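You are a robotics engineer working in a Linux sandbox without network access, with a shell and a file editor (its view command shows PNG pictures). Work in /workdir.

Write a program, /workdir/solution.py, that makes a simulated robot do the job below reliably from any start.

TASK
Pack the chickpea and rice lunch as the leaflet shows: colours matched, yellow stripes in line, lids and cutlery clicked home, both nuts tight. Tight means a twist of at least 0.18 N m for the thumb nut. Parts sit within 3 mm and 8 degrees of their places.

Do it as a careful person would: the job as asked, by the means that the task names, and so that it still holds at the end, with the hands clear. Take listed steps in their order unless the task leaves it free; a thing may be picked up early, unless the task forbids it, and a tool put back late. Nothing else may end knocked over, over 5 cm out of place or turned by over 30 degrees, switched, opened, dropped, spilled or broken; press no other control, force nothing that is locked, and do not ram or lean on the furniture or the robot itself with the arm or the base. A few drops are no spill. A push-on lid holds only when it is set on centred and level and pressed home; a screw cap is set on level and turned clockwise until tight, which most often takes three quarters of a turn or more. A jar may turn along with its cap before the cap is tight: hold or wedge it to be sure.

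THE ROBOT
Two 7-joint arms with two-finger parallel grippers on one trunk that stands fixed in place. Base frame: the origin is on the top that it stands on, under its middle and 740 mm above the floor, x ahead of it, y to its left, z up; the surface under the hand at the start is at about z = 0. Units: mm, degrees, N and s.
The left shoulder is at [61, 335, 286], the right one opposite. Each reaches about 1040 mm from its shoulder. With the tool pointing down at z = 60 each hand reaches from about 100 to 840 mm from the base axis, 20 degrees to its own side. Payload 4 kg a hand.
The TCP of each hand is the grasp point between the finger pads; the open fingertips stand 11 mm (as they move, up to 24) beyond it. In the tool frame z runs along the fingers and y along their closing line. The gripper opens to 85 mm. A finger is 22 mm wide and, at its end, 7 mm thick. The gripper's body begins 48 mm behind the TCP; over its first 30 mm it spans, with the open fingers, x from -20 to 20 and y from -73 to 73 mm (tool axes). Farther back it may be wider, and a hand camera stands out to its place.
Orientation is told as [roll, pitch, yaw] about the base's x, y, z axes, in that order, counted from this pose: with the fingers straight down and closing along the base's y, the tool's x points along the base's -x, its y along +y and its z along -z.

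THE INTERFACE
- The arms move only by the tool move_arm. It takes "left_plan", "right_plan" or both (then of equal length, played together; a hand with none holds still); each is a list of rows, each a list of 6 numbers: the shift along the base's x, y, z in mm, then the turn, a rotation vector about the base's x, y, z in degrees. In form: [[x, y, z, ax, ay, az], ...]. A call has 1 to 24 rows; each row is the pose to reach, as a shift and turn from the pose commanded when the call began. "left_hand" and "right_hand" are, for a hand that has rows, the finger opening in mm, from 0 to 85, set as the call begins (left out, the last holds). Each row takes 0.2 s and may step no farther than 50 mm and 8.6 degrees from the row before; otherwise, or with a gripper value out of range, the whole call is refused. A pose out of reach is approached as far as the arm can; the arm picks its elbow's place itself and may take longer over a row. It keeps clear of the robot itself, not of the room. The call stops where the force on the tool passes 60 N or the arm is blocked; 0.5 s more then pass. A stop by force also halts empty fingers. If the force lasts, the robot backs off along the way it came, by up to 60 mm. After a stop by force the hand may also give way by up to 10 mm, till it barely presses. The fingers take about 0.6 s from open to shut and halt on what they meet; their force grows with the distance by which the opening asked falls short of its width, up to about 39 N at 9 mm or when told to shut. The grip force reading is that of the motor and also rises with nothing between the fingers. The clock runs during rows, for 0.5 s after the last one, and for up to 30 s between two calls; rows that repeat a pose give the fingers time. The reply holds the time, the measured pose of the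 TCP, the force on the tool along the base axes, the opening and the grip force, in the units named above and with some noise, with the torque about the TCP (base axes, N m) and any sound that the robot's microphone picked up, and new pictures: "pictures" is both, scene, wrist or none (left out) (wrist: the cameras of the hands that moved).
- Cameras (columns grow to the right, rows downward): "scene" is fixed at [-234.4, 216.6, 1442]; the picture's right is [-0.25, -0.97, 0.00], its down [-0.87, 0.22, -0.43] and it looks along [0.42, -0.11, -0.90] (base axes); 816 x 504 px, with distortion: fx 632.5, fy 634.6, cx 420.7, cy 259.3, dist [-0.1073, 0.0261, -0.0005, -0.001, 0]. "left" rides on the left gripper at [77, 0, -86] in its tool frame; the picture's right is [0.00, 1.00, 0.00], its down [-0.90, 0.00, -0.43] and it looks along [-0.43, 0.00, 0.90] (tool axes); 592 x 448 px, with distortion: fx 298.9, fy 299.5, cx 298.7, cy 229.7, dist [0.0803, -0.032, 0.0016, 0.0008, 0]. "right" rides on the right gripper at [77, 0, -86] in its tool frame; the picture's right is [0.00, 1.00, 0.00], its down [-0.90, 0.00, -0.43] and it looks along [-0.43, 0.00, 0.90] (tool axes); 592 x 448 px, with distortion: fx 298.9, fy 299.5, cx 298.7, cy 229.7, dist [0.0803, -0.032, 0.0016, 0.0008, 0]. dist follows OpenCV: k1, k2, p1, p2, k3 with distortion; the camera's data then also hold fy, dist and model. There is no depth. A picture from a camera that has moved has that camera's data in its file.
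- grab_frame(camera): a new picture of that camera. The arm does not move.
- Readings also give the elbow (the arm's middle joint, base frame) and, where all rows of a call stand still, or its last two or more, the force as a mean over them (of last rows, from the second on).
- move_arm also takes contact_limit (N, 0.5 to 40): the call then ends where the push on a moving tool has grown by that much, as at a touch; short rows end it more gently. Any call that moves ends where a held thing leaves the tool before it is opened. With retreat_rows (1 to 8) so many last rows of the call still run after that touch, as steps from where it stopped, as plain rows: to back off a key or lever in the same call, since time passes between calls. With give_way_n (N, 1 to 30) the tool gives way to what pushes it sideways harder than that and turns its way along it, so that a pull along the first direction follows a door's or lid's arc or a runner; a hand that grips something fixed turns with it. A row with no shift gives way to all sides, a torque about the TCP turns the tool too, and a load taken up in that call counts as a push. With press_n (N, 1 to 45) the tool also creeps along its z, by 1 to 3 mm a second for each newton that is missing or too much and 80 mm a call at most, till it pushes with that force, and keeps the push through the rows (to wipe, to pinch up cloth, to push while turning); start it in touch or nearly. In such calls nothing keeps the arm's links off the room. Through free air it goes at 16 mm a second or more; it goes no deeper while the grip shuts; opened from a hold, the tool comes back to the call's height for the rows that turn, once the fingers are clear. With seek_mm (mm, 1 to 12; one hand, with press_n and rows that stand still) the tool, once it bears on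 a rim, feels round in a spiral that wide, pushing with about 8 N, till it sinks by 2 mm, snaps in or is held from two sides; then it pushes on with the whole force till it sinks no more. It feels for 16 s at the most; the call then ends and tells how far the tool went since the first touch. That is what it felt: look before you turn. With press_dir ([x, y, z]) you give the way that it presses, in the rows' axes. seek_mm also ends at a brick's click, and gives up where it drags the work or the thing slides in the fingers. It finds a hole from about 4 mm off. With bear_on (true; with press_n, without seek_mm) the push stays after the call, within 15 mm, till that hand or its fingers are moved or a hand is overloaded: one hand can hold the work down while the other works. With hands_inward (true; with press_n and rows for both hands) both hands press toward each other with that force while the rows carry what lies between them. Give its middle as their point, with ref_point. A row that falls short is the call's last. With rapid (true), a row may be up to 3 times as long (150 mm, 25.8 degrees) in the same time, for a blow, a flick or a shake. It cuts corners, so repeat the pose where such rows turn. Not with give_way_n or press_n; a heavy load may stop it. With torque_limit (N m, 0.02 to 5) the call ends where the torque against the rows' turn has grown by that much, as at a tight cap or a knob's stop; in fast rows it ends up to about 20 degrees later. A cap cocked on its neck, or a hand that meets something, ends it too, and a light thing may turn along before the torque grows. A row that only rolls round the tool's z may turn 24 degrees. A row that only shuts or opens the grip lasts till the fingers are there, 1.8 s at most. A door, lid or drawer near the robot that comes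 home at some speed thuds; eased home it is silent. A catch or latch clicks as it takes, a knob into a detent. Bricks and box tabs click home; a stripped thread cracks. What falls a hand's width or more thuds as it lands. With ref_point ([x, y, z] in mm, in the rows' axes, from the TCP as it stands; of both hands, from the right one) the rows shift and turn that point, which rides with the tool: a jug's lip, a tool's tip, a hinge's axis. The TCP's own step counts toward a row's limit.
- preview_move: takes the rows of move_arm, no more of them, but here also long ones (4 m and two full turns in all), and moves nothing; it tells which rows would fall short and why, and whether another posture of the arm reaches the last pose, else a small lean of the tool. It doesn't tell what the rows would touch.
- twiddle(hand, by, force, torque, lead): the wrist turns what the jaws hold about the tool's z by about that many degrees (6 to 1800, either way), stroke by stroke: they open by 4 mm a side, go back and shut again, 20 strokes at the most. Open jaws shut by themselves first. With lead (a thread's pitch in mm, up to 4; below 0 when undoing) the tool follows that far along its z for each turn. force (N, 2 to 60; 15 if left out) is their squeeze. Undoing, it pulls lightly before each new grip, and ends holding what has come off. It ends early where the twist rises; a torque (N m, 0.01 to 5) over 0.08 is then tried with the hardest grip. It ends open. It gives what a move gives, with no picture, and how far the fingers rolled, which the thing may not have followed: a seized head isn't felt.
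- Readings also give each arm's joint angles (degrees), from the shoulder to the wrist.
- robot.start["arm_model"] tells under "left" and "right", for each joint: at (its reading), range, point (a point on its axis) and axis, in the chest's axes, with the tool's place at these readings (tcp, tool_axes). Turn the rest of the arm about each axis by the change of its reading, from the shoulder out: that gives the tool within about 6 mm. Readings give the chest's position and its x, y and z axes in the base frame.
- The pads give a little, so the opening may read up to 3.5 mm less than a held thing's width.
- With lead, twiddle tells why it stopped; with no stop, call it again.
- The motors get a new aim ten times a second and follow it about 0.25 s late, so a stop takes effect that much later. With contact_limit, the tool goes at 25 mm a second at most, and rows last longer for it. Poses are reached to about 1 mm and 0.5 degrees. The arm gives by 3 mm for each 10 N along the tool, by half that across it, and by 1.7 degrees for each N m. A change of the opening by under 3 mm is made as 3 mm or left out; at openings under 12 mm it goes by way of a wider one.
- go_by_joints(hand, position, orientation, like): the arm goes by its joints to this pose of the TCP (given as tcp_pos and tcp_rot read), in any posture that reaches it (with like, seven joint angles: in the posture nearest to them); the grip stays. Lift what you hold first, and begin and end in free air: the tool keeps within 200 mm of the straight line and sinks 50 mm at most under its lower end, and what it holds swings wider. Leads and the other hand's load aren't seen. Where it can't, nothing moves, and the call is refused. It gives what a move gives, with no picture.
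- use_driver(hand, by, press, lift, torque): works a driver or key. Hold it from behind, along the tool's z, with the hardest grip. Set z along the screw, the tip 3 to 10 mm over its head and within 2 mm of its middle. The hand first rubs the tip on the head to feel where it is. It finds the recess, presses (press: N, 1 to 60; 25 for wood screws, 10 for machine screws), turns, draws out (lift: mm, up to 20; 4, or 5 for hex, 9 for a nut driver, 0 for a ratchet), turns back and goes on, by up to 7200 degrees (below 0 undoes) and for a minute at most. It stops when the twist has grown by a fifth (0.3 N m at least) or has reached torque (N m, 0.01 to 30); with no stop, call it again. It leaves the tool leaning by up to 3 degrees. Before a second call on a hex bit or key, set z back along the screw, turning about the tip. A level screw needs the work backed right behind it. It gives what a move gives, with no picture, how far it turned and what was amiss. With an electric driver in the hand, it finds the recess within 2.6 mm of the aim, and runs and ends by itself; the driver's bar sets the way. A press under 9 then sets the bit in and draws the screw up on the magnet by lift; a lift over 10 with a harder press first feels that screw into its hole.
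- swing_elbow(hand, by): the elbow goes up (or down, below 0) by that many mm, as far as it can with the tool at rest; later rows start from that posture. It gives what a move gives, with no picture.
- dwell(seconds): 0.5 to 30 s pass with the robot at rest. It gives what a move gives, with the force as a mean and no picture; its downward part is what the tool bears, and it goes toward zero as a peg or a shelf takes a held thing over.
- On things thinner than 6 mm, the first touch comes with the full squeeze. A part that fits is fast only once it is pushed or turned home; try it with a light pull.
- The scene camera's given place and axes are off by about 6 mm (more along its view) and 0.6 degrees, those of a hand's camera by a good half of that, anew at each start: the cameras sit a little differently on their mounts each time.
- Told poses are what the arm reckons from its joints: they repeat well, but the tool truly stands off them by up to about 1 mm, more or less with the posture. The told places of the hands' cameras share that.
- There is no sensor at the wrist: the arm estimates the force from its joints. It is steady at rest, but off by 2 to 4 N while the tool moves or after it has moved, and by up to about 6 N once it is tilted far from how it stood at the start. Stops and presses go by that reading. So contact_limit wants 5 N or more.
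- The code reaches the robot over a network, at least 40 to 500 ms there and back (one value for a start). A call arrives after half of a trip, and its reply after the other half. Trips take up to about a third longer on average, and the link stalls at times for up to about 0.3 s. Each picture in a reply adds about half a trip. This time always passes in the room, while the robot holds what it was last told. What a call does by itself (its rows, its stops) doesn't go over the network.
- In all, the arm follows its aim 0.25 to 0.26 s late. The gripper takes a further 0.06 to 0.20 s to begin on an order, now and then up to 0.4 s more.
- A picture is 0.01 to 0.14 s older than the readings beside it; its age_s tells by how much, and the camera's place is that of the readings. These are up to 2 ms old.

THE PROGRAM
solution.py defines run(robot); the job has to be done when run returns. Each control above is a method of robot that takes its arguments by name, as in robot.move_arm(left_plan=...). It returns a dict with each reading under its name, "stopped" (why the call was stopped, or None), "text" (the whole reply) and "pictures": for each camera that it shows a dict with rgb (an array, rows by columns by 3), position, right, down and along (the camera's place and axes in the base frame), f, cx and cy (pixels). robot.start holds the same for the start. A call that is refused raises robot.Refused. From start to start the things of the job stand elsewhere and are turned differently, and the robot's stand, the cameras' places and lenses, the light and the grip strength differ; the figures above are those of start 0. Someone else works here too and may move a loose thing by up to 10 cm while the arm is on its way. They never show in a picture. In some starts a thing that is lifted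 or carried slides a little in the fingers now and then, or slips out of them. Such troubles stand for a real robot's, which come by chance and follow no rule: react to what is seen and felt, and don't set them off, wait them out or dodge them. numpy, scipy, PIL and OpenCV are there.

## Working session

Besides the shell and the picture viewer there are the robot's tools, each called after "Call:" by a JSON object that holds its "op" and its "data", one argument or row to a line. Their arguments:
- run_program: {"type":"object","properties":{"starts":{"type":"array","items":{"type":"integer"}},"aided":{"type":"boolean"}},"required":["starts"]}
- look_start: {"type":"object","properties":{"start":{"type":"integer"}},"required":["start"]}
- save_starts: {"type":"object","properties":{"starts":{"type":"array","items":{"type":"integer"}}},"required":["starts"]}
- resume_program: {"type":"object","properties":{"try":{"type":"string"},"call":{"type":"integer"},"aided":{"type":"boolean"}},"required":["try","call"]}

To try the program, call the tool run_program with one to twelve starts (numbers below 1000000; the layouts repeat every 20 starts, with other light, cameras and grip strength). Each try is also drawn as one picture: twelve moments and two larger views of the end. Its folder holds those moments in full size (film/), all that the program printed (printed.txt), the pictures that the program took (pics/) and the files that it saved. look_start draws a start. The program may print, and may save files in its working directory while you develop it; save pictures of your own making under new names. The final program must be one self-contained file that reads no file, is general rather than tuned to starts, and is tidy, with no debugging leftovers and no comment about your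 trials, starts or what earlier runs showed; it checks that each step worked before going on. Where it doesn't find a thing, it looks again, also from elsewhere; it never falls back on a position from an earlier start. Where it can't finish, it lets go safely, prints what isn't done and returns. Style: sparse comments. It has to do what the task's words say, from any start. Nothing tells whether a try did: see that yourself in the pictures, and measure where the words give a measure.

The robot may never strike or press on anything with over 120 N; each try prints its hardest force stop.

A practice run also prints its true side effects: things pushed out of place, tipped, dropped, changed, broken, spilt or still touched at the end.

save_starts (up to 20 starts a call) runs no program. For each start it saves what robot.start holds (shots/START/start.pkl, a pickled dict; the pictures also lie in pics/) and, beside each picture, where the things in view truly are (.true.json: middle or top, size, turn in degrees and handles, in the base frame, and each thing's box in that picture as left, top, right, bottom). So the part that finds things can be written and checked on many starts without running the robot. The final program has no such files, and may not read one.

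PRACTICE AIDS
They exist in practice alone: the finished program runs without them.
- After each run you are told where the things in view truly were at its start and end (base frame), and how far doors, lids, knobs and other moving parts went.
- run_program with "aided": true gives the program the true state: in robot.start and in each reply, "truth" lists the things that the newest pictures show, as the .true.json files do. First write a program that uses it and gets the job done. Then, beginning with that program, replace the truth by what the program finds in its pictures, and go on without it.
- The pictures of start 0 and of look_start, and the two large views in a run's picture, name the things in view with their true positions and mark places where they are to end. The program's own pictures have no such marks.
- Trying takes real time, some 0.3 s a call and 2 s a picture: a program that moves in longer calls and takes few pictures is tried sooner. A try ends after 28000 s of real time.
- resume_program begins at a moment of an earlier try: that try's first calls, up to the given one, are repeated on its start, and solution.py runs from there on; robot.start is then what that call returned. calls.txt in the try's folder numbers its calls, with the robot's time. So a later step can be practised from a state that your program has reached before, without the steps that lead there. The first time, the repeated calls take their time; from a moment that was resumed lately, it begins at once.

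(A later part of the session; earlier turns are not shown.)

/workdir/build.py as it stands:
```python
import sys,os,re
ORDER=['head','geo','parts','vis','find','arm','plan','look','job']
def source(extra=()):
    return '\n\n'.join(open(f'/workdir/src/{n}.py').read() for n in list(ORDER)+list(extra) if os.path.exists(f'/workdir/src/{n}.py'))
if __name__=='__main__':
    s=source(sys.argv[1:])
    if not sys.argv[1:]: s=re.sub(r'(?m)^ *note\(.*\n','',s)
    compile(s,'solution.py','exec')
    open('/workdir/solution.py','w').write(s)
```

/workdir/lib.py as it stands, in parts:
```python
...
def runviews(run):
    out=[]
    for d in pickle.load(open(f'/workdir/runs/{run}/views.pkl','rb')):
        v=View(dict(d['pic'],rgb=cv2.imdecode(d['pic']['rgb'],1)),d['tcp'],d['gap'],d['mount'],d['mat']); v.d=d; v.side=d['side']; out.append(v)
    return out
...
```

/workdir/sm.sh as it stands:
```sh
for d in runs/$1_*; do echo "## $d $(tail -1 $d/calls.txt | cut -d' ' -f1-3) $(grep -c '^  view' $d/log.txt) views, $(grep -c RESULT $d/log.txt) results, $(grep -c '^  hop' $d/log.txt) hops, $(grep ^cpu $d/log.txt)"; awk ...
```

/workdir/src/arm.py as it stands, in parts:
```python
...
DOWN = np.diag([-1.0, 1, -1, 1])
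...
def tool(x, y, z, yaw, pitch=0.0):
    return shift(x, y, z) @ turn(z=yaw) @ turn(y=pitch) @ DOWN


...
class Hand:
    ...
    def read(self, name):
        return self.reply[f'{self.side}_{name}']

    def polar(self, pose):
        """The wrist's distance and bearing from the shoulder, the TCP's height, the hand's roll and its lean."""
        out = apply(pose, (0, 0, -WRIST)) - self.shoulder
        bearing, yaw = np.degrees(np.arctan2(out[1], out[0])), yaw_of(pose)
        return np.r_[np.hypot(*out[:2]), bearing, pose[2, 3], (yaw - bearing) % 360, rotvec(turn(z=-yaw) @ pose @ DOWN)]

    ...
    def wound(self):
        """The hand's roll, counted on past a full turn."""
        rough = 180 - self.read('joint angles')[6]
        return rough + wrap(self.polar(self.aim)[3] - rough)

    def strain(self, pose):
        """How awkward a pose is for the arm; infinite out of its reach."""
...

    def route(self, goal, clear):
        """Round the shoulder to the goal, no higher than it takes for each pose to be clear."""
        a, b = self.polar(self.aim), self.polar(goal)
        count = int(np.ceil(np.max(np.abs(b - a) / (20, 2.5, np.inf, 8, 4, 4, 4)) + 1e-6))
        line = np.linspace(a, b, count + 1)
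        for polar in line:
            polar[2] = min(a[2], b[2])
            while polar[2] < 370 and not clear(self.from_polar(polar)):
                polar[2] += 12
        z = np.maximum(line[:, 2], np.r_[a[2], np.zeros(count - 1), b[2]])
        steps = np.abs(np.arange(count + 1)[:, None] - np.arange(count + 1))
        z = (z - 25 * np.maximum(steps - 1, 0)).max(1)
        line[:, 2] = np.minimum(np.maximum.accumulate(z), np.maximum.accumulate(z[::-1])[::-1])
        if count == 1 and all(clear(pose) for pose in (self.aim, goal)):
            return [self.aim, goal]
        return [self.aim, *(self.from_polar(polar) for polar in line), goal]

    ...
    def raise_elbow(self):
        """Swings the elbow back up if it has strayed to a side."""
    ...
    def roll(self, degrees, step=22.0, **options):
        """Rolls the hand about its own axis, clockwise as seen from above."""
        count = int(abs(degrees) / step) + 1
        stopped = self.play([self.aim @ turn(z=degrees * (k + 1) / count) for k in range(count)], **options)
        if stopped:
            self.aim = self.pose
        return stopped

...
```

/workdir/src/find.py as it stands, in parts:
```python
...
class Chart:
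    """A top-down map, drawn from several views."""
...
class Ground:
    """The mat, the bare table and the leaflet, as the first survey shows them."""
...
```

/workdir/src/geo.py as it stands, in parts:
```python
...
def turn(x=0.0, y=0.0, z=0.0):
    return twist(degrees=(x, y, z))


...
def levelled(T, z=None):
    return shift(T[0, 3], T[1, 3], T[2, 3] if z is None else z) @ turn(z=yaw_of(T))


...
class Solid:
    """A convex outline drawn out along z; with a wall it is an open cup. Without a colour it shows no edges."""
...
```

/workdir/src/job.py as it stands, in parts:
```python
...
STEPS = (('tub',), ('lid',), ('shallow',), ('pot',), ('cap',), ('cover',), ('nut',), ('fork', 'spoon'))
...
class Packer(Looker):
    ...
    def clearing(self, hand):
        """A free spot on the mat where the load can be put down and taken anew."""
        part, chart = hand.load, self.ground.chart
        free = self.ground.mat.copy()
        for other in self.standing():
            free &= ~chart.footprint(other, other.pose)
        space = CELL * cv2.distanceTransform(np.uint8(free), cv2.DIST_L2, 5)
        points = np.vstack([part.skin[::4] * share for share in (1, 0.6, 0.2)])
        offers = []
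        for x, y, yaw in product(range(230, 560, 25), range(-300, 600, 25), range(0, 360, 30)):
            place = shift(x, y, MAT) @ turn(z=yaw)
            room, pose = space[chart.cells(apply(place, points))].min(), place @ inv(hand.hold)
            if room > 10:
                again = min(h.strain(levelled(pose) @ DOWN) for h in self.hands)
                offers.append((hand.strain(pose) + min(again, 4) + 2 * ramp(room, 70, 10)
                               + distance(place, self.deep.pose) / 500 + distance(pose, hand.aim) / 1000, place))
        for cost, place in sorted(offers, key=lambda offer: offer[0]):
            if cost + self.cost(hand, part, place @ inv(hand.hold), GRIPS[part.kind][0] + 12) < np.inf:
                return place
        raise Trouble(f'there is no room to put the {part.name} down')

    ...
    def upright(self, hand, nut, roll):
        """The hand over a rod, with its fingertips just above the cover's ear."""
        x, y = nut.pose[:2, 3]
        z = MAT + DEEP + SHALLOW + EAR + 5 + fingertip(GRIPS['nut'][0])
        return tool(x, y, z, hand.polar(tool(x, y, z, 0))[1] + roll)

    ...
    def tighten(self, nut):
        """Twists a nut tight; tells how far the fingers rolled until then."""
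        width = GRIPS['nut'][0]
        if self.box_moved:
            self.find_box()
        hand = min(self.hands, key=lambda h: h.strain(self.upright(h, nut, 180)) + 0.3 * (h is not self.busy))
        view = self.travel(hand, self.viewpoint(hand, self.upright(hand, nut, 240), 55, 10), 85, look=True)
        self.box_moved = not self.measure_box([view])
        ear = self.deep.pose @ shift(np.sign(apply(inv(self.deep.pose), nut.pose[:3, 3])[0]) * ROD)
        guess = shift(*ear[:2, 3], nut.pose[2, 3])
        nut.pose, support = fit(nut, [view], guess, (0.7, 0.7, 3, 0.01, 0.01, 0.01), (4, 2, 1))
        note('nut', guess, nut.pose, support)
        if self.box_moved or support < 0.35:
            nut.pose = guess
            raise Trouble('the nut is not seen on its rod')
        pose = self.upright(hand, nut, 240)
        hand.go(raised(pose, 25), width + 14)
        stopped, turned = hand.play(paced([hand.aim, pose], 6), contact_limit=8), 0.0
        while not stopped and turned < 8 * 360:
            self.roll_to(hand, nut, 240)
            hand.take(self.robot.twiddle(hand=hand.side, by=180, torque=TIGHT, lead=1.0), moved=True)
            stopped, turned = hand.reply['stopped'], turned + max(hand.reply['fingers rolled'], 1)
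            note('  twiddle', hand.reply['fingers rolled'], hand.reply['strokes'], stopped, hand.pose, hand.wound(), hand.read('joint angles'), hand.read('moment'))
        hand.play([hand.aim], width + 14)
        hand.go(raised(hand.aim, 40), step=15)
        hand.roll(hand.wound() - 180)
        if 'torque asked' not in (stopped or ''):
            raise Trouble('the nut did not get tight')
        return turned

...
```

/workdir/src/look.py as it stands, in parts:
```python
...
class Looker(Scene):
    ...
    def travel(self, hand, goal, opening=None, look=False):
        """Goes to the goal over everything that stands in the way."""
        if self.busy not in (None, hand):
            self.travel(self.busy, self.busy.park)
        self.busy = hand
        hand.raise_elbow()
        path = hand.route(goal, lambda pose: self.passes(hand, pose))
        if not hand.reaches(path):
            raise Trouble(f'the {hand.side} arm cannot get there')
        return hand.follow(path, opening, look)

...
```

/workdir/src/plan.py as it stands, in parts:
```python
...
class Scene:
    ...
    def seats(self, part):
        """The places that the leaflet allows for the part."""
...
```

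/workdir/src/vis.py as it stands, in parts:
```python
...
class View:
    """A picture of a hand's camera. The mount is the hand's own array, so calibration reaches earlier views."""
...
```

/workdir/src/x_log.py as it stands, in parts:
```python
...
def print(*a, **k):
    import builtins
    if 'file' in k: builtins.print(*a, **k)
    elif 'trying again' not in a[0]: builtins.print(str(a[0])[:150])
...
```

Call:
{"op": "run_program", "data": {
  "starts": [22,27]
}}

```text
start 22: the program ran to its end; ended at 829 s after 504 calls; force stops 0; side effects: none; picture: runs/018_start22/film.png
truly, at the start (base frame, mm): deep lunch tier middle [473.0, 160.0, 70.0], turned -90.0 degrees; rice tub middle [342.0, 559.0, 29.0], turned -124.0 degrees; chickpea tub middle [195.0, 458.0, 29.0], turned 15.0 degrees; shallow lunch tier middle [499.0, 439.0, 28.0], turned -99.0 degrees; cilantro pot middle [359.0, -62.0, 21.0], turned 23.0 degrees; lemon pot middle [367.0, 141.0, 21.0], turned 82.0 degrees; yogurt pot middle [278.0, -135.0, 21.0], turned 153.0 degrees; chili pot middle [275.0, -293.0, 18.0], turned 86.0 degrees; lunch box cover middle [475.0, -140.0, 24.0], turned -90.0 degrees; rice tub lid middle [187.0, 354.0, 12.0], turned 90.0 degrees; chickpea tub lid middle [242.0, 268.0, 12.0], turned -106.0 degrees; green pot cap middle [178.0, -198.0, 10.0], turned -149.0 degrees; yellow pot cap middle [337.0, -249.0, 12.0], turned -25.0 degrees; blue pot cap middle [198.0, -275.0, 10.0], turned 153.0 degrees; orange pot cap middle [264.0, -11.0, 12.0], turned 9.0 degrees; lunch spoon middle [220.0, 183.0, 12.0], turned -168.0 degrees
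truly, at the end (base frame, mm): deep lunch tier middle [473.0, 160.0, 70.0], turned -90.0 degrees; shallow lunch tier middle [473.0, 159.0, 90.0], turned -90.0 degrees; lunch box cover middle [473.0, 159.0, 130.0], turned -90.0 degrees; lunch spoon middle [220.0, 183.0, 12.0], turned -168.0 degrees; lunch fork middle [378.0, 245.0, 12.0], turned -80.0 degrees; thumb nut middle [561.0, 240.0, 14.0], turned -176.0 degrees; thumb nut middle [472.0, 54.0, 133.0], turned 135.0 degrees; beige work board middle [475.0, 160.0, 3.0], turned -90.0 degrees; leaflet middle [661.0, -55.0, 139.0], turned -90.0 degrees
Giving up: the nut could not be packed.
Not done: the spoon is not packed; the fork is not packed; the nut is not packed; the nut is not packed.

start 27: the program ran to its end; ended at 905 s after 485 calls; force stops 0; side effects: none; picture: runs/018_start27/film.png
truly, at the start (base frame, mm): deep lunch tier middle [473.0, 160.0, 70.0], turned -90.0 degrees; rice tub middle [281.0, 596.0, 29.0], turned -89.0 degrees; chickpea tub middle [311.0, 430.0, 29.0], turned 175.0 degrees; shallow lunch tier middle [533.0, 461.0, 28.0], turned -67.0 degrees; cilantro pot middle [335.0, -120.0, 21.0], turned -15.0 degrees; lemon pot middle [403.0, -302.0, 15.0], turned 153.0 degrees; yogurt pot middle [335.0, -266.0, 21.0], turned 3.0 degrees; chili pot middle [201.0, 74.0, 21.0], turned 148.0 degrees; lunch box cover middle [475.0, -140.0, 24.0], turned -90.0 degrees; rice tub lid middle [345.0, 316.0, 12.0], turned -102.0 degrees; chickpea tub lid middle [179.0, 392.0, 11.0], turned 100.0 degrees; green pot cap middle [311.0, -21.0, 12.0], turned -149.0 degrees; yellow pot cap middle [197.0, -250.0, 12.0], turned -104.0 degrees; blue pot cap middle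 [174.0, -59.0, 9.0], turned 52.0 degrees; orange pot cap middle [278.0, -184.0, 12.0], turned 75.0 degrees; lunch spoon middle [255.0, 141.0, 12.0], turned -90.0 degrees
truly, at the end (base frame, mm): deep lunch tier middle [473.0, 160.0, 70.0], turned -90.0 degrees; shallow lunch tier middle [474.0, 159.0, 90.0], turned -90.0 degrees; lunch box cover middle [474.0, 159.0, 130.0], turned -90.0 degrees; lunch spoon middle [255.0, 141.0, 12.0], turned -90.0 degrees; lunch fork middle [344.0, 137.0, 12.0], turned 76.0 degrees; thumb nut middle [181.0, 219.0, 8.0], turned -6.0 degrees; thumb nut middle [473.0, 54.0, 133.0], turned -122.0 degrees; beige work board middle [475.0, 160.0, 3.0], turned -90.0 degrees; leaflet middle [661.0, -55.0, 139.0], turned -90.0 degrees; leaflet middle [-150.0, 876.0, 363.0], turned -179.0 degrees
Giving up: the nut could not be packed.
Not done: the spoon is not packed; the fork is not packed; the nut is not packed; the nut is not packed.
```

```bash
cd /workdir; bash sm.sh 018 8; sed -n '/===== nut/,$p' runs/018_start22/log.txt | cut -c1-220 | head -30; grep -c hop runs/018*/log.txt
```

```text
## runs/018_start22 504 828.9 s 134 views, 14 results, 15 hops, cpu 76.79
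   [red tub]   call 87 move_arm stopped in row 7 (left hand): the held thing left the tool; the commanded pose is now the measured one []
   [red tub] TROUBLE the red tub slipped out of the fingers
   [red tub] located red tub [194.6 458.7 3.1 y15.8 t0.5]
   [white lid] put down white lid [329.8 495.5 31.0 y-90.1 t28.5]
   [nut 0.48] TROUBLE the right arm did not get through
   [nut 0.48] TROUBLE the right arm cannot get there
   [nut 0.50] TROUBLE the right arm cannot get there
   [nut 0.50] TROUBLE the right arm cannot get there
## runs/018_start27 485 905.3 s 128 views, 14 results, 15 hops, cpu 68.97
   [red tub] TROUBLE the red tub is not between the fingers
   [red tub] located red tub [289.9 517.7 2.3 y173.3 t0.9]
   [nut 0.48] TROUBLE the right arm did not get through
   [nut 0.48] TROUBLE the right arm cannot get there
   [nut 0.50] TROUBLE the right arm cannot get there
   [nut 0.50] TROUBLE the right arm cannot get there
   [nut 0.50] TROUBLE the right arm cannot get there
   [nut 0.50] TROUBLE the right arm cannot get there
===== nut 0.48 right [0.0 0.0 27.0 y-0.0 t0.0] True
  view 128 call 453 right [249.6 60.8 143.0 y-0.2 t1.7] (-0.05 -0.16 0.03) [33, 35, -45, 103, 30, 53, 89]
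  view 129 call 455 right [196.2 57.7 93.0 y-0.7 t1.7] (-0.27 -0.35 -0.06) [42, 37, -41, 111, 34, 43, 77]
measure nut [206.5 58.7 6.2 y-1.0 t1.5] 0.90 [206.9 58.6 6.0 y-1.6 t0.0] 0.89
  view 130 call 461 right [207.2 58.6 33.0 y-1.6 t0.1] (0.30 0.05 0.02) [46, 44, -34, 111, 40, 37, 72]
before [0.2 -0.3 -0.0 y-0.0 t0.0] 0.73
grip nut 25.70 33.20 [-1.2, 0.8, -0.1]
  view 131 call 462 right [207.2 58.6 32.8 y-1.6 t0.1] (0.30 0.05 -0.18) [46, 44, -34, 111, 40, 37, 72]
held (-0.16 -0.47 -0.18) 0.72
  view 132 call 465 right [474.4 53.2 192.4 y-14.7 t0.1] (0.20 -0.19 -0.20) [24, 46, -39, 69, 28, 74, 104]
hold 0.73 (-0.07 -0.01 0.00) 0.74 (-1.67 0.02 1.60) 1.88 0.78
box [474.7 158.7 6.0 y-90.2 t0.0] [0.4 0.8 0.0 y-0.2 t0.0] 0.46
  view 133 call 467 right [474.6 53.5 168.7 y-15.2 t0.1] (0.13 0.13 -0.05) [24, 47, -38, 71, 28, 71, 103]
hold 0.71 (-0.04 -0.01 0.00) 0.72 (-1.13 -0.02 0.95) 1.57 0.76
box [474.7 158.8 6.0 y-90.2 t0.0] [-0.1 0.0 0.0 y-0.0 t0.0] 0.45
guide steel rods [0.5 -0.1 -0.0 y-0.1 t0.0] 0.76
  hop 0 0 [-0.2 0.5 9.3 y0.1 t0.1] [-1.3, 0.7, -0.2]
  down [-0.5 0.2 4.6 y0.1 t0.1] [0.8, 1.8, 0.4]
    turned 1615.00 [-1.9, -0.4, 0.4] [0.21, 0.08, 0.01] [473.6 53.0 151.4 y-20.6 t0.2] [24.4, 47.3, -36.3, 73.1, 27.8, 68.3, 97.5]
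TROUBLE the right arm did not get through
===== nut 0.48 right [0.0 0.0 27.0 y180.0 t0.0] True
TROUBLE the right arm cannot get there
===== nut 0.50 right [0.0 0.0 27.0 y165.0 t0.0] True
TROUBLE the right arm cannot get there
===== nut 0.50 right [0.0 0.0 27.0 y-165.0 t0.0] True
TROUBLE the right arm cannot get there
===== nut 0.50 right [0.0 0.0 27.0 y-15.0 t0.0] True
TROUBLE the right arm cannot get there
===== nut 0.50 right [0.0 0.0 27.0 y-90.0 t0.0] True
TROUBLE the right arm cannot get there
runs/018_start22/log.txt:15
runs/018_start27/log.txt:15
```

```bash
cd /workdir && sed -n 1,72p src/find.py; sed -n 136,160p src/find.py; grep -n "===== nut" -B3 runs/018_start27/log.txt | head -5;  grep -n "===== nut" -B3 runs/018_start22/log.txt | head -5
```

```text
# ---------------------------------------------------------------- finding things

CELL = 2.0
TABLE = (90.0, 720.0, -480.0, 780.0)
FLAT = (8, 8, 0.05, 0.03, 0.03, 8)
FREE = (8, 8, 4, 8, 8, 8)


class Chart:
    """A top-down map, drawn from several views."""

    def __init__(self, views, bounds=TABLE):
        self.views, self.corner = views, np.array(bounds[::2])
        self.x, self.y = np.meshgrid(np.arange(*bounds[:2], CELL), np.arange(*bounds[2:], CELL), indexing='ij')
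        self.layers = {}

    def layer(self, z):
        if z not in self.layers:
            points = np.stack([self.x, self.y, np.full_like(self.x, z)], -1)
            self.layers[z] = []
            for view in self.views:
                uv = view.project(points).astype(np.float32)
                sight = view.pose[:3, 3] - points
                steep = sight[..., 2] / np.linalg.norm(sight, axis=-1)
                self.layers[z].append((uv, (view.clear(uv) * steep ** 4).astype(np.float32)))
        return self.layers[z]

    def map(self, colours, levels):
        """Where the views show one of the colours at all these heights."""
        total, weights = np.zeros(self.x.shape, np.float32), np.full(self.x.shape, 1e-3, np.float32)
        for k, view in enumerate(self.views):
            image = np.minimum(sum(view.mask(c) for c in colours), 1)
            weight = np.min([self.layer(z)[k][1] for z in levels], 0)
            total += weight * np.min([view.sample(self.layer(z)[k][0], image) for z in levels], 0)
            weights += weight
        return total / weights

    def cells(self, points):
        index = np.round((np.asarray(points)[..., :2] - self.corner) / CELL).astype(int)
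        return tuple(np.moveaxis(np.clip(index, 0, np.array(self.x.shape) - 1), -1, 0))

    def footprint(self, part, pose, grow=0.0):
        image = np.zeros(self.x.shape, np.uint8)
        hull = cv2.convexHull(np.stack(self.cells(apply(pose, part.skin))[::-1], 1).astype(np.int32))
        cv2.fillConvexPoly(image, hull, 1)
        if grow:
            cv2.polylines(image, [hull], True, 1, int(2 * grow / CELL))
        return image > 0

    def candidates(self, part, taken, level=MAT, count=4):
        """Poses on this level where the map looks most like the part."""
        levels = [level + part.height - 4] + [level + 3] * (part.height > 20 and part.looks != ('grain',))
        image = self.map(part.looks, levels) * ~taken
        half = int(part.radius / CELL) + 7
        yaws = np.arange(0, 180 if part.colour == 'teal' else max(part.period, 1), 600 / max(part.radius, 60))
        scores = []
        for yaw in yaws:
            shape = np.zeros((2 * half + 1, 2 * half + 1), np.uint8)
            for solid in part.solids:
                corners = apply(turn(z=yaw) @ solid.at, np.c_[solid.outline, np.zeros(len(solid.outline))])
                cv2.fillConvexPoly(shape, np.round(16 * (corners[:, 1::-1] / CELL + half)).astype(np.int32), 1, shift=4)
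            band = cv2.dilate(shape, cv2.getStructuringElement(cv2.MORPH_ELLIPSE, (9, 9))) - shape
            scores.append(cv2.filter2D(image, -1, shape / shape.sum() - band / band.sum(), borderType=cv2.BORDER_CONSTANT))
        scores = np.array(scores)
        best, found = scores.max(0), []
        while len(found) < count and best.max() > 0.15:
            cell = np.unravel_index(best.argmax(), best.shape)
            pose = shift(self.x[cell], self.y[cell], level) @ turn(z=yaws[scores[:, cell[0], cell[1]].argmax()])
            found.append((best[cell], pose))
            best[np.hypot(self.x - pose[0, 3], self.y - pose[1, 3]) < max(0.8 * part.radius, 25)] = 0
        return found


class Ground:
    """The mat, the bare table and the leaflet, as the first survey shows them."""

    def __init__(self, chart):
        self.chart = chart
        self.bare = cv2.medianBlur(chart.map(('wood',), (MAT,)), 5) > 0.6
        self.leaflet, self.behind = [], np.zeros(chart.x.shape, bool)
        paper = cv2.morphologyEx(np.uint8(chart.map(('paper',), (MAT,)) > 0.4), cv2.MORPH_CLOSE, np.ones((5, 5)))
        count, labels, stats, _ = cv2.connectedComponentsWithStats(paper)
        widest = 1 + stats[1:, cv2.CC_STAT_WIDTH].argmax() if count > 1 else 0
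        if widest and stats[widest, cv2.CC_STAT_WIDTH] * CELL > 250:
            sheet = labels == widest
            foot = np.percentile(np.where(sheet, chart.x, np.inf).min(0)[sheet.any(0)], 30)
            edge = chart.y[sheet & (np.abs(chart.x - foot - 6) < 7)]
            left, right = edge.max(), min(edge.min(), edge.max() - 420)
            profile = [(foot, 0), (foot + 200, 0), (foot + 200, 290), (foot + 90, 290)]
            self.leaflet = [(Solid(profile, -left, -right, at=turn(x=90)), np.eye(4))]
            self.behind = (chart.x > foot) & (chart.y < left + 0.5 * (chart.x - foot))
        patches = cv2.morphologyEx(np.uint8(chart.map(('mat',), (MAT,)) > 0.4), cv2.MORPH_OPEN, np.ones((9, 9)))
        self.mat = (cv2.morphologyEx(patches, cv2.MORPH_CLOSE, np.ones((75, 75))) > 0) & ~self.bare & ~self.behind

    def level(self, points):
        return np.where(self.bare[self.chart.cells(points)], 0, MAT)
335-  view 121 call 425 left [473.7 159.5 211.6 y90.1 t0.4] (0.04 0.05 -0.20) [8, 26, -20, 94, 9, 62, 59]
336-box [473.6 159.5 6.0 y-90.0 t0.0] [-0.1 0.0 0.0 y0.1 t0.0] 0.71
337-RESULT cover [0.1 0.0 0.0 y0.0 t0.0] 0.72
338:===== nut 0.48 right [0.0 0.0 27.0 y150.0 t0.0] True
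--
351-  view 127 call 446 left [473.9 159.0 212.6 y90.0 t0.2] (0.15 -0.07 0.30) [16, 24, -9, 94, 4, 62, 64]
352-box [473.9 159.1 6.0 y-90.0 t0.0] [0.0 0.3 0.0 y0.0 t0.0] 0.71
353-RESULT cover [0.1 0.0 0.0 y-0.0 t0.0] 0.72
354:===== nut 0.48 right [0.0 0.0 27.0 y-0.0 t0.0] True
--
```

```bash
cd /workdir && cat > mkresume.py <<'E'
"""python3 mkresume.py RUN VIEW : state as of the view after VIEW, to be resumed at VIEW's call"""
from lib import *
import sys,base64,zlib
V=runviews(sys.argv[1]); k=int(sys.argv[2]); G=Ground(Chart([View(dict(v.d['pic'],rgb=v.rgb),v.d['tcp'],v.gap,np.zeros(6),v.d['mat']) for v in V[:9]]))
lf=G.leaflet[0][0]
S=dict(parts=[(None if p is None else p.tolist(),pk) for n,p,pk in V[min(k+1,len(V)-1)].d['parts']],busy=V[k].side,
  mounts={s:[v for v in V[:k+1] if v.side==s][-1].d['mount'].tolist() for s in('left','right')},mats={s:[float(a) for a in [v for v in V[:k+1] if v.side==s][-1].d['mat']] for s in('left','right')},
  masks={n:getattr(G,n).tobytes() for n in('bare','behind','mat')},leaf=(np.array(lf.outline).tolist(),float(lf.low),float(lf.high)))
open('src/x_resume.py','w').write(f'''import base64, zlib
_S = pickle.loads(zlib.decompress(base64.b64decode({base64.b64encode(zlib.compress(pickle.dumps(S)))!r})))
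def _stock(self):
    g = self.ground = Ground.__new__(Ground); g.chart = Chart([])
    for n, b in _S['masks'].items(): setattr(g, n, np.frombuffer(b, bool).reshape(g.chart.x.shape))
    g.leaflet = [(Solid(*_S['leaf'], at=turn(x=90)), np.eye(4))]; self.fixtures += g.leaflet
    for p, (pose, pk) in zip(self.parts, _S['parts']): p.pose = None if pose is None else np.array(pose)
    self.packed += [p for kinds in STEPS for p, (pose, pk) in zip(self.parts, _S['parts']) if pk and p.kind in kinds]
    for h in self.hands:
        h.mount[:] = _S['mounts'][h.side]; h.mat = np.array(_S['mats'][h.side])
        if h.side == _S['busy']: self.busy = h
Packer.take_stock = _stock
_run2 = run
def run(robot):
    robot.start.setdefault('pictures', dict()).update(robot.grab_frame(camera='scene')['pictures'])
    _run2(robot)
''')
print('resume at call',V[k].d['call'])
E
python3 - <<'E'
def sub(f,a,b):
    s=open(f).read(); assert s.count(a)>=1,(f,a); open(f,'w').write(s.replace(a,b,1))
sub('/workdir/src/arm.py',"rough = 180 - self.read('joint angles')[6]","rough = 180 - self.sign * self.read('joint angles')[6]")
sub('/workdir/src/look.py',"        hand.raise_elbow()\n","        if abs(hand.wound() - 180) > 172:\n            hand.roll(hand.wound() - np.clip(hand.wound(), 40, 320))\n        hand.raise_elbow()\n")
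sub('/workdir/src/job.py',"        hand.roll(hand.wound() - 180)\n","")
E
python3 mkresume.py 018_start27 121 && python3 build.py x_log x_nut x_resume; sed -n 425p runs/018_start27/calls.txt
```

```text
resume at call 425
425 802.5 s move_arm
```

Call:
{"op": "resume_program", "data": {
  "try": "018_start27",
  "call": 425
}}

```text
start 27: the program ran to its end; ended at 1211 s after 215 calls; force stops 0; side effects: none; picture: runs/019_start27/film.png
truly, at the start (base frame, mm): deep lunch tier middle [473.0, 160.0, 70.0], turned -90.0 degrees; rice tub middle [281.0, 596.0, 29.0], turned -89.0 degrees; chickpea tub middle [311.0, 430.0, 29.0], turned 175.0 degrees; shallow lunch tier middle [533.0, 461.0, 28.0], turned -67.0 degrees; cilantro pot middle [335.0, -120.0, 21.0], turned -15.0 degrees; lemon pot middle [403.0, -302.0, 15.0], turned 153.0 degrees; yogurt pot middle [335.0, -266.0, 21.0], turned 3.0 degrees; chili pot middle [201.0, 74.0, 21.0], turned 148.0 degrees; lunch box cover middle [475.0, -140.0, 24.0], turned -90.0 degrees; rice tub lid middle [345.0, 316.0, 12.0], turned -102.0 degrees; chickpea tub lid middle [179.0, 392.0, 11.0], turned 100.0 degrees; green pot cap middle [311.0, -21.0, 12.0], turned -149.0 degrees; yellow pot cap middle [197.0, -250.0, 12.0], turned -104.0 degrees; blue pot cap middle [174.0, -59.0, 9.0], turned 52.0 degrees; orange pot cap middle [278.0, -184.0, 12.0], turned 75.0 degrees; lunch spoon middle [255.0, 141.0, 12.0], turned -90.0 degrees
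truly, at the end (base frame, mm): deep lunch tier middle [474.0, 158.0, 70.0], turned -90.0 degrees; shallow lunch tier middle [474.0, 158.0, 90.0], turned -90.0 degrees; lunch box cover middle [475.0, 158.0, 130.0], turned -90.0 degrees; lunch spoon middle [255.0, 141.0, 12.0], turned -90.0 degrees; lunch fork middle [344.0, 137.0, 12.0], turned 76.0 degrees; thumb nut middle [305.0, 275.0, 14.0], turned -24.0 degrees; thumb nut middle [473.0, 52.0, 129.0], turned 64.0 degrees; leaflet middle [-150.0, 876.0, 363.0], turned -179.0 degrees; brown carton left wall middle [115.0, -807.0, 9.0], turned to 2.0 degrees (shut 90.0, open 0.0); brown carton left bottom flap middle [25.0, -807.0, 9.0], turned to 0.0 degrees (shut 90.0, open 0.0); address label middle [220.0, -592.0, 75.0], turned -90.0 degrees; brown carton front bottom flap middle [21.0, -843.0, 2.0], turned to 0.0 degrees (shut 90.0, open 0.0); brown carton left top flap middle [205.0, -807.0, 9.0], turned to 0.0 degrees (shut 90.0, open 0.0); chickpea carton middle [48.0, -643.0, 21.0], turned 0.0 degrees; brown carton front top flap middle [209.0, -843.0, 2.0], turned to 0.0 degrees (shut 90.0, open 0.0); label feeder middle [246.0, -593.0, 38.0], turned -90.0 degrees
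truly, parts that move: brown carton left wall turns from 90 (shut) to 0 (open) degrees: 2 at the start, 2 to 2 on the way, 2 at the end; brown carton left bottom flap turns from 90 (shut) to 0 (open) degrees: 0 at the start, 0 to 0 on the way, 0 at the end; brown carton front bottom flap turns from 90 (shut) to 0 (open) degrees: 0 at the start, 0 to 0 on the way, 0 at the end; brown carton left top flap turns from 90 (shut) to 0 (open) degrees: 0 at the start, 0 to 0 on the way, 0 at the end; brown carton front top flap turns from 90 (shut) to 0 (open) degrees: 0 at the start, 0 to 0 on the way, 0 at the end
Giving up: the nut could not be packed.
Not done: the spoon is not packed; the fork is not packed; the nut is not packed.
```

```bash
cd /workdir; grep -vE "^box|^guide|^before" runs/019_start27/log.txt | cut -c1-200 | head -90
```

```text
===== nut 0.48 right [0.0 0.0 27.0 y150.0 t0.0] True
  view 0 call 7 right [155.2 175.1 142.5 y149.0 t3.3] (0.17 -0.06 -0.02) [89, 35, 15, 91, -9, 52, -103]
  view 1 call 9 right [202.1 146.9 92.6 y149.9 t3.8] (0.01 0.11 -0.02) [82, 37, 13, 98, -10, 42, -95]
measure nut [194.4 152.4 6.9 y0.0 t2.1] 0.83 [193.6 152.7 6.0 y-0.5 t0.0] 0.82
  view 2 call 16 right [193.5 152.5 33.2 y-0.3 t0.1] (-0.08 -0.16 0.22) [51, 53, -40, 94, 42, 49, 72]
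grip nut 26.20 34.60 [-0.3, 0.9, 0.3]
  view 3 call 17 right [193.5 152.5 33.4 y-0.3 t0.1] (-0.08 -0.16 0.42) [51, 53, -40, 94, 42, 49, 72]
held (-0.87 -0.39 0.42) 0.65
  view 4 call 21 right [472.5 53.9 193.8 y-15.0 t0.3] (-0.20 -0.10 0.20) [38, 40, -8, 70, 6, 71, 118]
hold 0.85 (-0.01 -0.02 0.00) 0.85 (-1.14 -0.02 1.07) 1.53 0.88
  view 5 call 23 right [473.0 54.4 169.1 y-15.0 t0.3] (-0.12 -0.14 -0.15) [38, 42, -9, 72, 6, 67, 118]
hold 0.82 (0.00 0.00 0.00) 0.82 (-0.75 -0.00 0.65) 1.13 0.85
  hop 0 0 [-0.1 0.3 8.9 y0.3 t0.3] [-0.6, 2.3, 0.9]
  down [0.1 0.2 5.6 y-0.2 t0.0] [-0.7, 2.5, 1.2]
    turned 1393.66 [0.0, 1.3, -2.7] [-0.21, 0.02, -0.05] [472.6 54.5 152.2 y118.7 t0.2] [75.6, 59.7, 75.5, 75.5, -56.7, 85.2, -66.8]
    turned 1183.66 [0.4, 2.5, -0.8] [0.24, 0.07, -0.1] [473.9 55.0 148.1 y118.1 t0.3] [72.5, 54.2, 63.5, 75.8, -48.1, 77.9, -71.8]
    turned 973.66 [1.0, -2.1, 0.7] [0.13, 0.02, 0.0] [474.3 53.3 148.5 y118.2 t0.2] [71.2, 52.7, 60.0, 75.8, -45.3, 76.3, -73.1]
    turned 763.66 [0.6, 1.1, -2.3] [-0.23, -0.02, 0.07] [473.9 53.9 148.1 y118.2 t0.0] [71.8, 53.4, 61.5, 75.7, -46.4, 77.1, -72.7]
    turned 553.66 [-0.7, 0.7, 1.2] [-0.05, -0.06, -0.13] [473.7 53.7 148.3 y118.2 t0.2] [72.2, 54.2, 63.4, 75.5, -47.8, 78.4, -71.9]
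    turned 343.66 [-1.4, -3.6, -0.1] [-0.31, -0.02, -0.05] [474.0 51.0 148.4 y117.9 t0.2] [72.7, 54.8, 65.1, 75.9, -49.1, 79.1, -71.0]
    turned 133.66 [-2.6, -0.7, 0.5] [-0.58, -0.26, -0.07] [473.1 53.0 148.7 y118.4 t0.1] [71.8, 53.1, 61.2, 75.9, -46.0, 76.9, -72.6]
    turned 0.00 [-2.0, -1.7, -1.0] [0.0, 0.28, -0.04] [472.9 52.7 148.9 y-165.4 t0.4] [61.1, 45.2, 35.8, 75.3, -27.0, 68.0, -8.7]
===== nut 10.53 right [3.6 -2.1 31.4 y150.0 t10.0] False
  view 6 call 66 right [143.4 238.3 144.9 y149.6 t6.7] (0.25 0.21 -0.22) [105, 45, 46, 82, -39, 62, -83]
  view 7 call 69 right [189.5 211.0 91.6 y149.7 t6.7] (-0.11 -0.31 0.22) [85, 42, 17, 88, -20, 46, -90]
measure nut [181.8 219.4 1.6 y-0.7 t8.4] 0.82 [179.4 219.4 0.0 y-2.9 t0.0] 0.72
  view 8 call 76 right [184.8 214.4 32.1 y-30.4 t15.0] (0.24 0.22 -0.19) [50, 53, -34, 92, 26, 34, 59]
grip nut 25.30 35.00 [-1.0, 2.6, -1.0]
  view 9 call 77 right [184.9 214.4 32.3 y-30.4 t15.0] (0.34 0.22 0.01) [50, 53, -34, 92, 26, 34, 59]
held (-0.67 -0.18 0.02) 0.64
put down nut [305.2 267.4 36.3 y-90.0 t19.9]
===== nut 8.00 right [0.0 0.0 27.0 y-0.0 t0.0] False
  view 10 call 86 right [327.7 237.0 142.6 y-59.8 t0.4] (-0.04 0.28 -0.19) [55, 54, -23, 56, 20, 74, 45]
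  view 11 call 88 right [301.5 285.7 93.6 y-59.3 t0.2] (0.24 0.22 0.32) [61, 62, -22, 48, 20, 74, 43]
measure nut [306.0 276.9 6.2 y-60.0 t1.7] 0.87 [306.1 276.4 6.0 y-62.6 t0.0] 0.88
  view 12 call 94 right [305.6 275.9 33.1 y-62.5 t0.1] (-0.47 -0.47 0.12) [60, 64, -21, 53, 21, 66, 39]
grip nut 26.90 34.60 [-0.5, 0.3, -0.6]
  view 13 call 95 right [305.6 276.1 33.4 y-62.5 t0.1] (-0.47 -0.27 0.42) [60, 64, -21, 53, 21, 66, 39]
held (-0.54 -0.22 0.42) 0.77
put down nut [304.6 275.5 33.4 y-30.0 t0.1]
===== nut 8.00 right [0.0 0.0 27.0 y-0.0 t0.0] False
  view 14 call 104 right [343.3 252.0 142.8 y-30.0 t0.1] (-0.23 -0.29 -0.09) [54, 58, -28, 49, 24, 78, 74]
  view 15 call 106 right [295.8 280.0 92.8 y-30.1 t0.1] (0.05 -0.16 -0.09) [59, 61, -27, 50, 25, 73, 69]
measure nut [304.2 275.7 6.6 y-31.0 t2.2] 0.91 [304.6 275.1 6.0 y-34.0 t0.0] 0.91
  view 16 call 112 right [305.0 275.5 32.3 y-33.9 t0.4] (0.36 0.40 -0.68) [58, 65, -25, 54, 26, 66, 65]
grip nut 27.20 34.90 [-0.4, 2.6, -1.7]
  view 17 call 113 right [305.0 275.6 32.6 y-33.9 t0.4] (0.36 0.50 -0.38) [58, 65, -25, 54, 26, 66, 65]
held (-0.23 -0.52 -0.38) 0.69
put down nut [305.1 275.6 32.6 y-30.0 t0.2]
===== nut 8.00 right [0.0 0.0 27.0 y-0.0 t0.0] False
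  view 18 call 122 right [343.7 252.9 143.4 y-30.0 t0.2] (-0.25 0.19 0.21) [54, 57, -28, 49, 24, 78, 75]
  view 19 call 124 right [296.2 281.2 92.7 y-30.0 t0.2] (-0.17 -0.08 -0.11) [60, 61, -27, 50, 24, 73, 69]
measure nut [305.0 276.3 6.2 y-31.9 t1.2] 0.91 [305.3 276.1 6.0 y-32.8 t0.0] 0.91
  view 20 call 130 right [305.8 276.2 32.7 y-32.9 t0.2] (0.50 0.08 -0.28) [58, 65, -25, 54, 25, 66, 67]
grip nut 27.20 34.40 [0.2, 0.7, 0.1]
  view 21 call 131 right [305.8 276.3 32.9 y-32.9 t0.2] (0.50 0.18 -0.08) [58, 65, -25, 54, 25, 66, 67]
held (-0.02 -0.45 -0.08) 0.72
put down nut [305.2 275.4 32.9 y-30.0 t0.1]
===== nut 8.00 right [0.0 0.0 27.0 y-0.0 t0.0] False
  view 22 call 140 right [344.9 252.9 143.0 y-29.8 t0.1] (0.09 0.06 0.01) [54, 57, -27, 49, 23, 78, 75]
  view 23 call 142 right [297.9 281.1 93.0 y-29.3 t0.0] (0.42 0.05 0.02) [59, 61, -26, 50, 24, 73, 70]
measure nut [305.7 276.2 6.2 y-30.4 t1.0] 0.89 [305.9 275.9 6.0 y-31.3 t0.0] 0.89
  view 24 call 148 right [305.7 275.6 32.5 y-31.3 t0.0] (-0.22 -0.33 -0.48) [58, 65, -25, 54, 25, 66, 68]
grip nut 26.90 34.80 [0.4, 1.5, 0.5]
  view 25 call 149 right [305.8 275.8 33.0 y-31.3 t0.0] (-0.12 -0.13 0.02) [58, 65, -25, 54, 25, 66, 68]
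held (-0.04 -0.38 0.02) 0.75
put down nut [305.2 275.3 33.0 y-30.0 t0.0]
===== nut 8.00 right [0.0 0.0 27.0 y-0.0 t0.0] False
  view 26 call 158 right [343.6 253.4 143.1 y-30.0 t0.3] (-0.18 0.13 0.06) [54, 57, -27, 49, 23, 78, 75]
  view 27 call 160 right [296.7 280.5 93.1 y-29.7 t0.1] (0.04 -0.20 0.05) [60, 61, -26, 50, 24, 73, 70]
measure nut [305.0 275.9 6.5 y-31.1 t1.6] 0.88 [305.5 275.6 6.0 y-31.1 t0.0] 0.87
  view 28 call 166 right [305.3 275.9 32.7 y-31.0 t0.1] (-0.21 0.26 -0.28) [59, 65, -25, 53, 24, 66, 69]
grip nut 26.90 35.00 [-1.1, 0.5, 0.5]
  view 29 call 167 right [305.4 275.9 32.9 y-31.0 t0.1] (-0.11 0.26 -0.08) [59, 65, -25, 53, 24, 66, 69]
held (0.11 -0.39 -0.08) 0.74
put down nut [305.3 275.3 32.9 y-30.0 t0.1]
===== nut 8.00 right [0.0 0.0 27.0 y-0.0 t0.0] False
  view 30 call 176 right [343.5 252.5 142.9 y-30.1 t0.1] (-0.20 -0.04 -0.04) [55, 57, -26, 49, 22, 78, 75]
  view 31 call 178 right [296.3 280.1 93.1 y-29.7 t0.1] (-0.08 -0.25 0.05) [60, 61, -26, 50, 23, 73, 70]
measure nut [305.0 275.5 6.1 y-29.5 t1.1] 0.89 [305.2 275.4 6.0 y-29.6 t0.0] 0.88
  view 32 call 184 right [304.9 275.3 32.9 y-29.7 t0.2] (-0.32 -0.11 -0.08) [59, 65, -25, 53, 24, 66, 70]
grip nut 26.90 34.80 [-0.8, 1.8, -0.4]
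  view 33 call 185 right [305.0 275.4 33.2 y-29.7 t0.2] (-0.22 -0.01 0.22) [59, 65, -25, 53, 24, 66, 70]
held (-0.28 -0.33 0.22) 0.75
put down nut [304.9 275.4 33.2 y-30.0 t0.0]
===== nut 8.00 right [0.0 0.0 27.0 y-0.0 t0.0] False
  view 34 call 194 right [344.2 253.0 143.1 y-30.2 t0.1] (0.11 0.16 0.06) [55, 57, -26, 48, 22, 78, 75]
  view 35 call 196 right [296.3 281.3 92.6 y-30.2 t0.1] (-0.04 0.29 -0.19) [60, 61, -25, 50, 23, 73, 70]
measure nut [305.2 276.0 6.0 y-31.5 t1.6] 0.87 [305.2 275.6 6.0 y-30.9 t0.0] 0.87
  view 36 call 202 right [305.3 275.3 32.9 y-31.1 t0.1] (0.07 -0.31 -0.08) [59, 65, -24, 54, 24, 66, 69]
```

```bash
cd /workdir && python3 - <<'E'
def sub(f,a,b):
    s=open(f).read(); assert s.count(a)>=1,(f,a); open(f,'w').write(s.replace(a,b,1))
J='/workdir/src/job.py'
sub(J,"""        offers = []
        for x, y, yaw in product(range(230""","""        onward = [min(h.ease(seat.pose) for seat in self.seats(part)) for h in self.hands]
        offers = []
        for x, y, yaw in product(range(230""")
sub(J,"again = min(h.strain(levelled(pose) @ DOWN) for h in self.hands)","again = min(h.ease(pose) + cost for h, cost in zip(self.hands, onward))")
sub(J,"min(again, 4) +","min(again, 8) +")
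sub(J,"h.strain(self.upright(h, nut, 180)) + 0.3","h.ease(nut.pose) + 0.3")
sub('/workdir/src/arm.py',"""    def route(self, goal, clear):""","""    def ease(self, pose):
        \"\"\"The strain of reaching straight down to the place of this pose.\"\"\"
        x, y, z = pose[:3, 3]
        return self.strain(tool(x, y, z + 20, self.polar(tool(x, y, z, 0))[1] + 180))

    def route(self, goal, clear):""")
E
python3 build.py x_log x_nut x_resume
```

```text
(no output)
```

Call:
{"op": "resume_program", "data": {
  "try": "018_start27",
  "call": 425
}}

```text
start 27: the program ran to its end; ended at 1559 s after 337 calls; force stops 0; side effects: none; picture: runs/020_start27/film.png
truly, at the start (base frame, mm): deep lunch tier middle [473.0, 160.0, 70.0], turned -90.0 degrees; rice tub middle [281.0, 596.0, 29.0], turned -89.0 degrees; chickpea tub middle [311.0, 430.0, 29.0], turned 175.0 degrees; shallow lunch tier middle [533.0, 461.0, 28.0], turned -67.0 degrees; cilantro pot middle [335.0, -120.0, 21.0], turned -15.0 degrees; lemon pot middle [403.0, -302.0, 15.0], turned 153.0 degrees; yogurt pot middle [335.0, -266.0, 21.0], turned 3.0 degrees; chili pot middle [201.0, 74.0, 21.0], turned 148.0 degrees; lunch box cover middle [475.0, -140.0, 24.0], turned -90.0 degrees; rice tub lid middle [345.0, 316.0, 12.0], turned -102.0 degrees; chickpea tub lid middle [179.0, 392.0, 11.0], turned 100.0 degrees; green pot cap middle [311.0, -21.0, 12.0], turned -149.0 degrees; yellow pot cap middle [197.0, -250.0, 12.0], turned -104.0 degrees; blue pot cap middle [174.0, -59.0, 9.0], turned 52.0 degrees; orange pot cap middle [278.0, -184.0, 12.0], turned 75.0 degrees; lunch spoon middle [255.0, 141.0, 12.0], turned -90.0 degrees
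truly, at the end (base frame, mm): deep lunch tier middle [475.0, 159.0, 70.0], turned -90.0 degrees; shallow lunch tier middle [475.0, 159.0, 90.0], turned -90.0 degrees; lunch box cover middle [475.0, 159.0, 130.0], turned -90.0 degrees; lunch spoon middle [439.0, 160.0, 123.0], turned -90.0 degrees; lunch fork middle [511.0, 159.0, 123.0], turned -90.0 degrees; thumb nut middle [475.0, 265.0, 127.0], turned 86.0 degrees; thumb nut middle [474.0, 53.0, 127.0], turned -158.0 degrees; leaflet middle [-150.0, 876.0, 363.0], turned -179.0 degrees; brown carton left wall middle [115.0, -807.0, 9.0], turned to 2.0 degrees (shut 90.0, open 0.0); brown carton left bottom flap middle [25.0, -807.0, 9.0], turned to 0.0 degrees (shut 90.0, open 0.0); address label middle [220.0, -592.0, 75.0], turned -90.0 degrees; brown carton front bottom flap middle [21.0, -843.0, 2.0], turned to 0.0 degrees (shut 90.0, open 0.0); brown carton left top flap middle [205.0, -807.0, 9.0], turned to 0.0 degrees (shut 90.0, open 0.0); chickpea carton middle [48.0, -643.0, 21.0], turned 0.0 degrees; brown carton front top flap middle [209.0, -843.0, 2.0], turned to 0.0 degrees (shut 90.0, open 0.0); label feeder middle [246.0, -593.0, 38.0], turned -90.0 degrees
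truly, parts that move: brown carton left wall turns from 90 (shut) to 0 (open) degrees: 2 at the start, 2 to 2 on the way, 2 at the end; brown carton left bottom flap turns from 90 (shut) to 0 (open) degrees: 0 at the start, 0 to 0 on the way, 0 at the end; brown carton front bottom flap turns from 90 (shut) to 0 (open) degrees: 0 at the start, 0 to 0 on the way, 0 at the end; brown carton left top flap turns from 90 (shut) to 0 (open) degrees: 0 at the start, 0 to 0 on the way, 0 at the end; brown carton front top flap turns from 90 (shut) to 0 (open) degrees: 0 at the start, 0 to 0 on the way, 0 at the end; brown carton back wall turns from 90 (shut) to 0 (open) degrees: 178 at the start, 178 to 178 on the way, 178 at the end
The lunch is packed.
```

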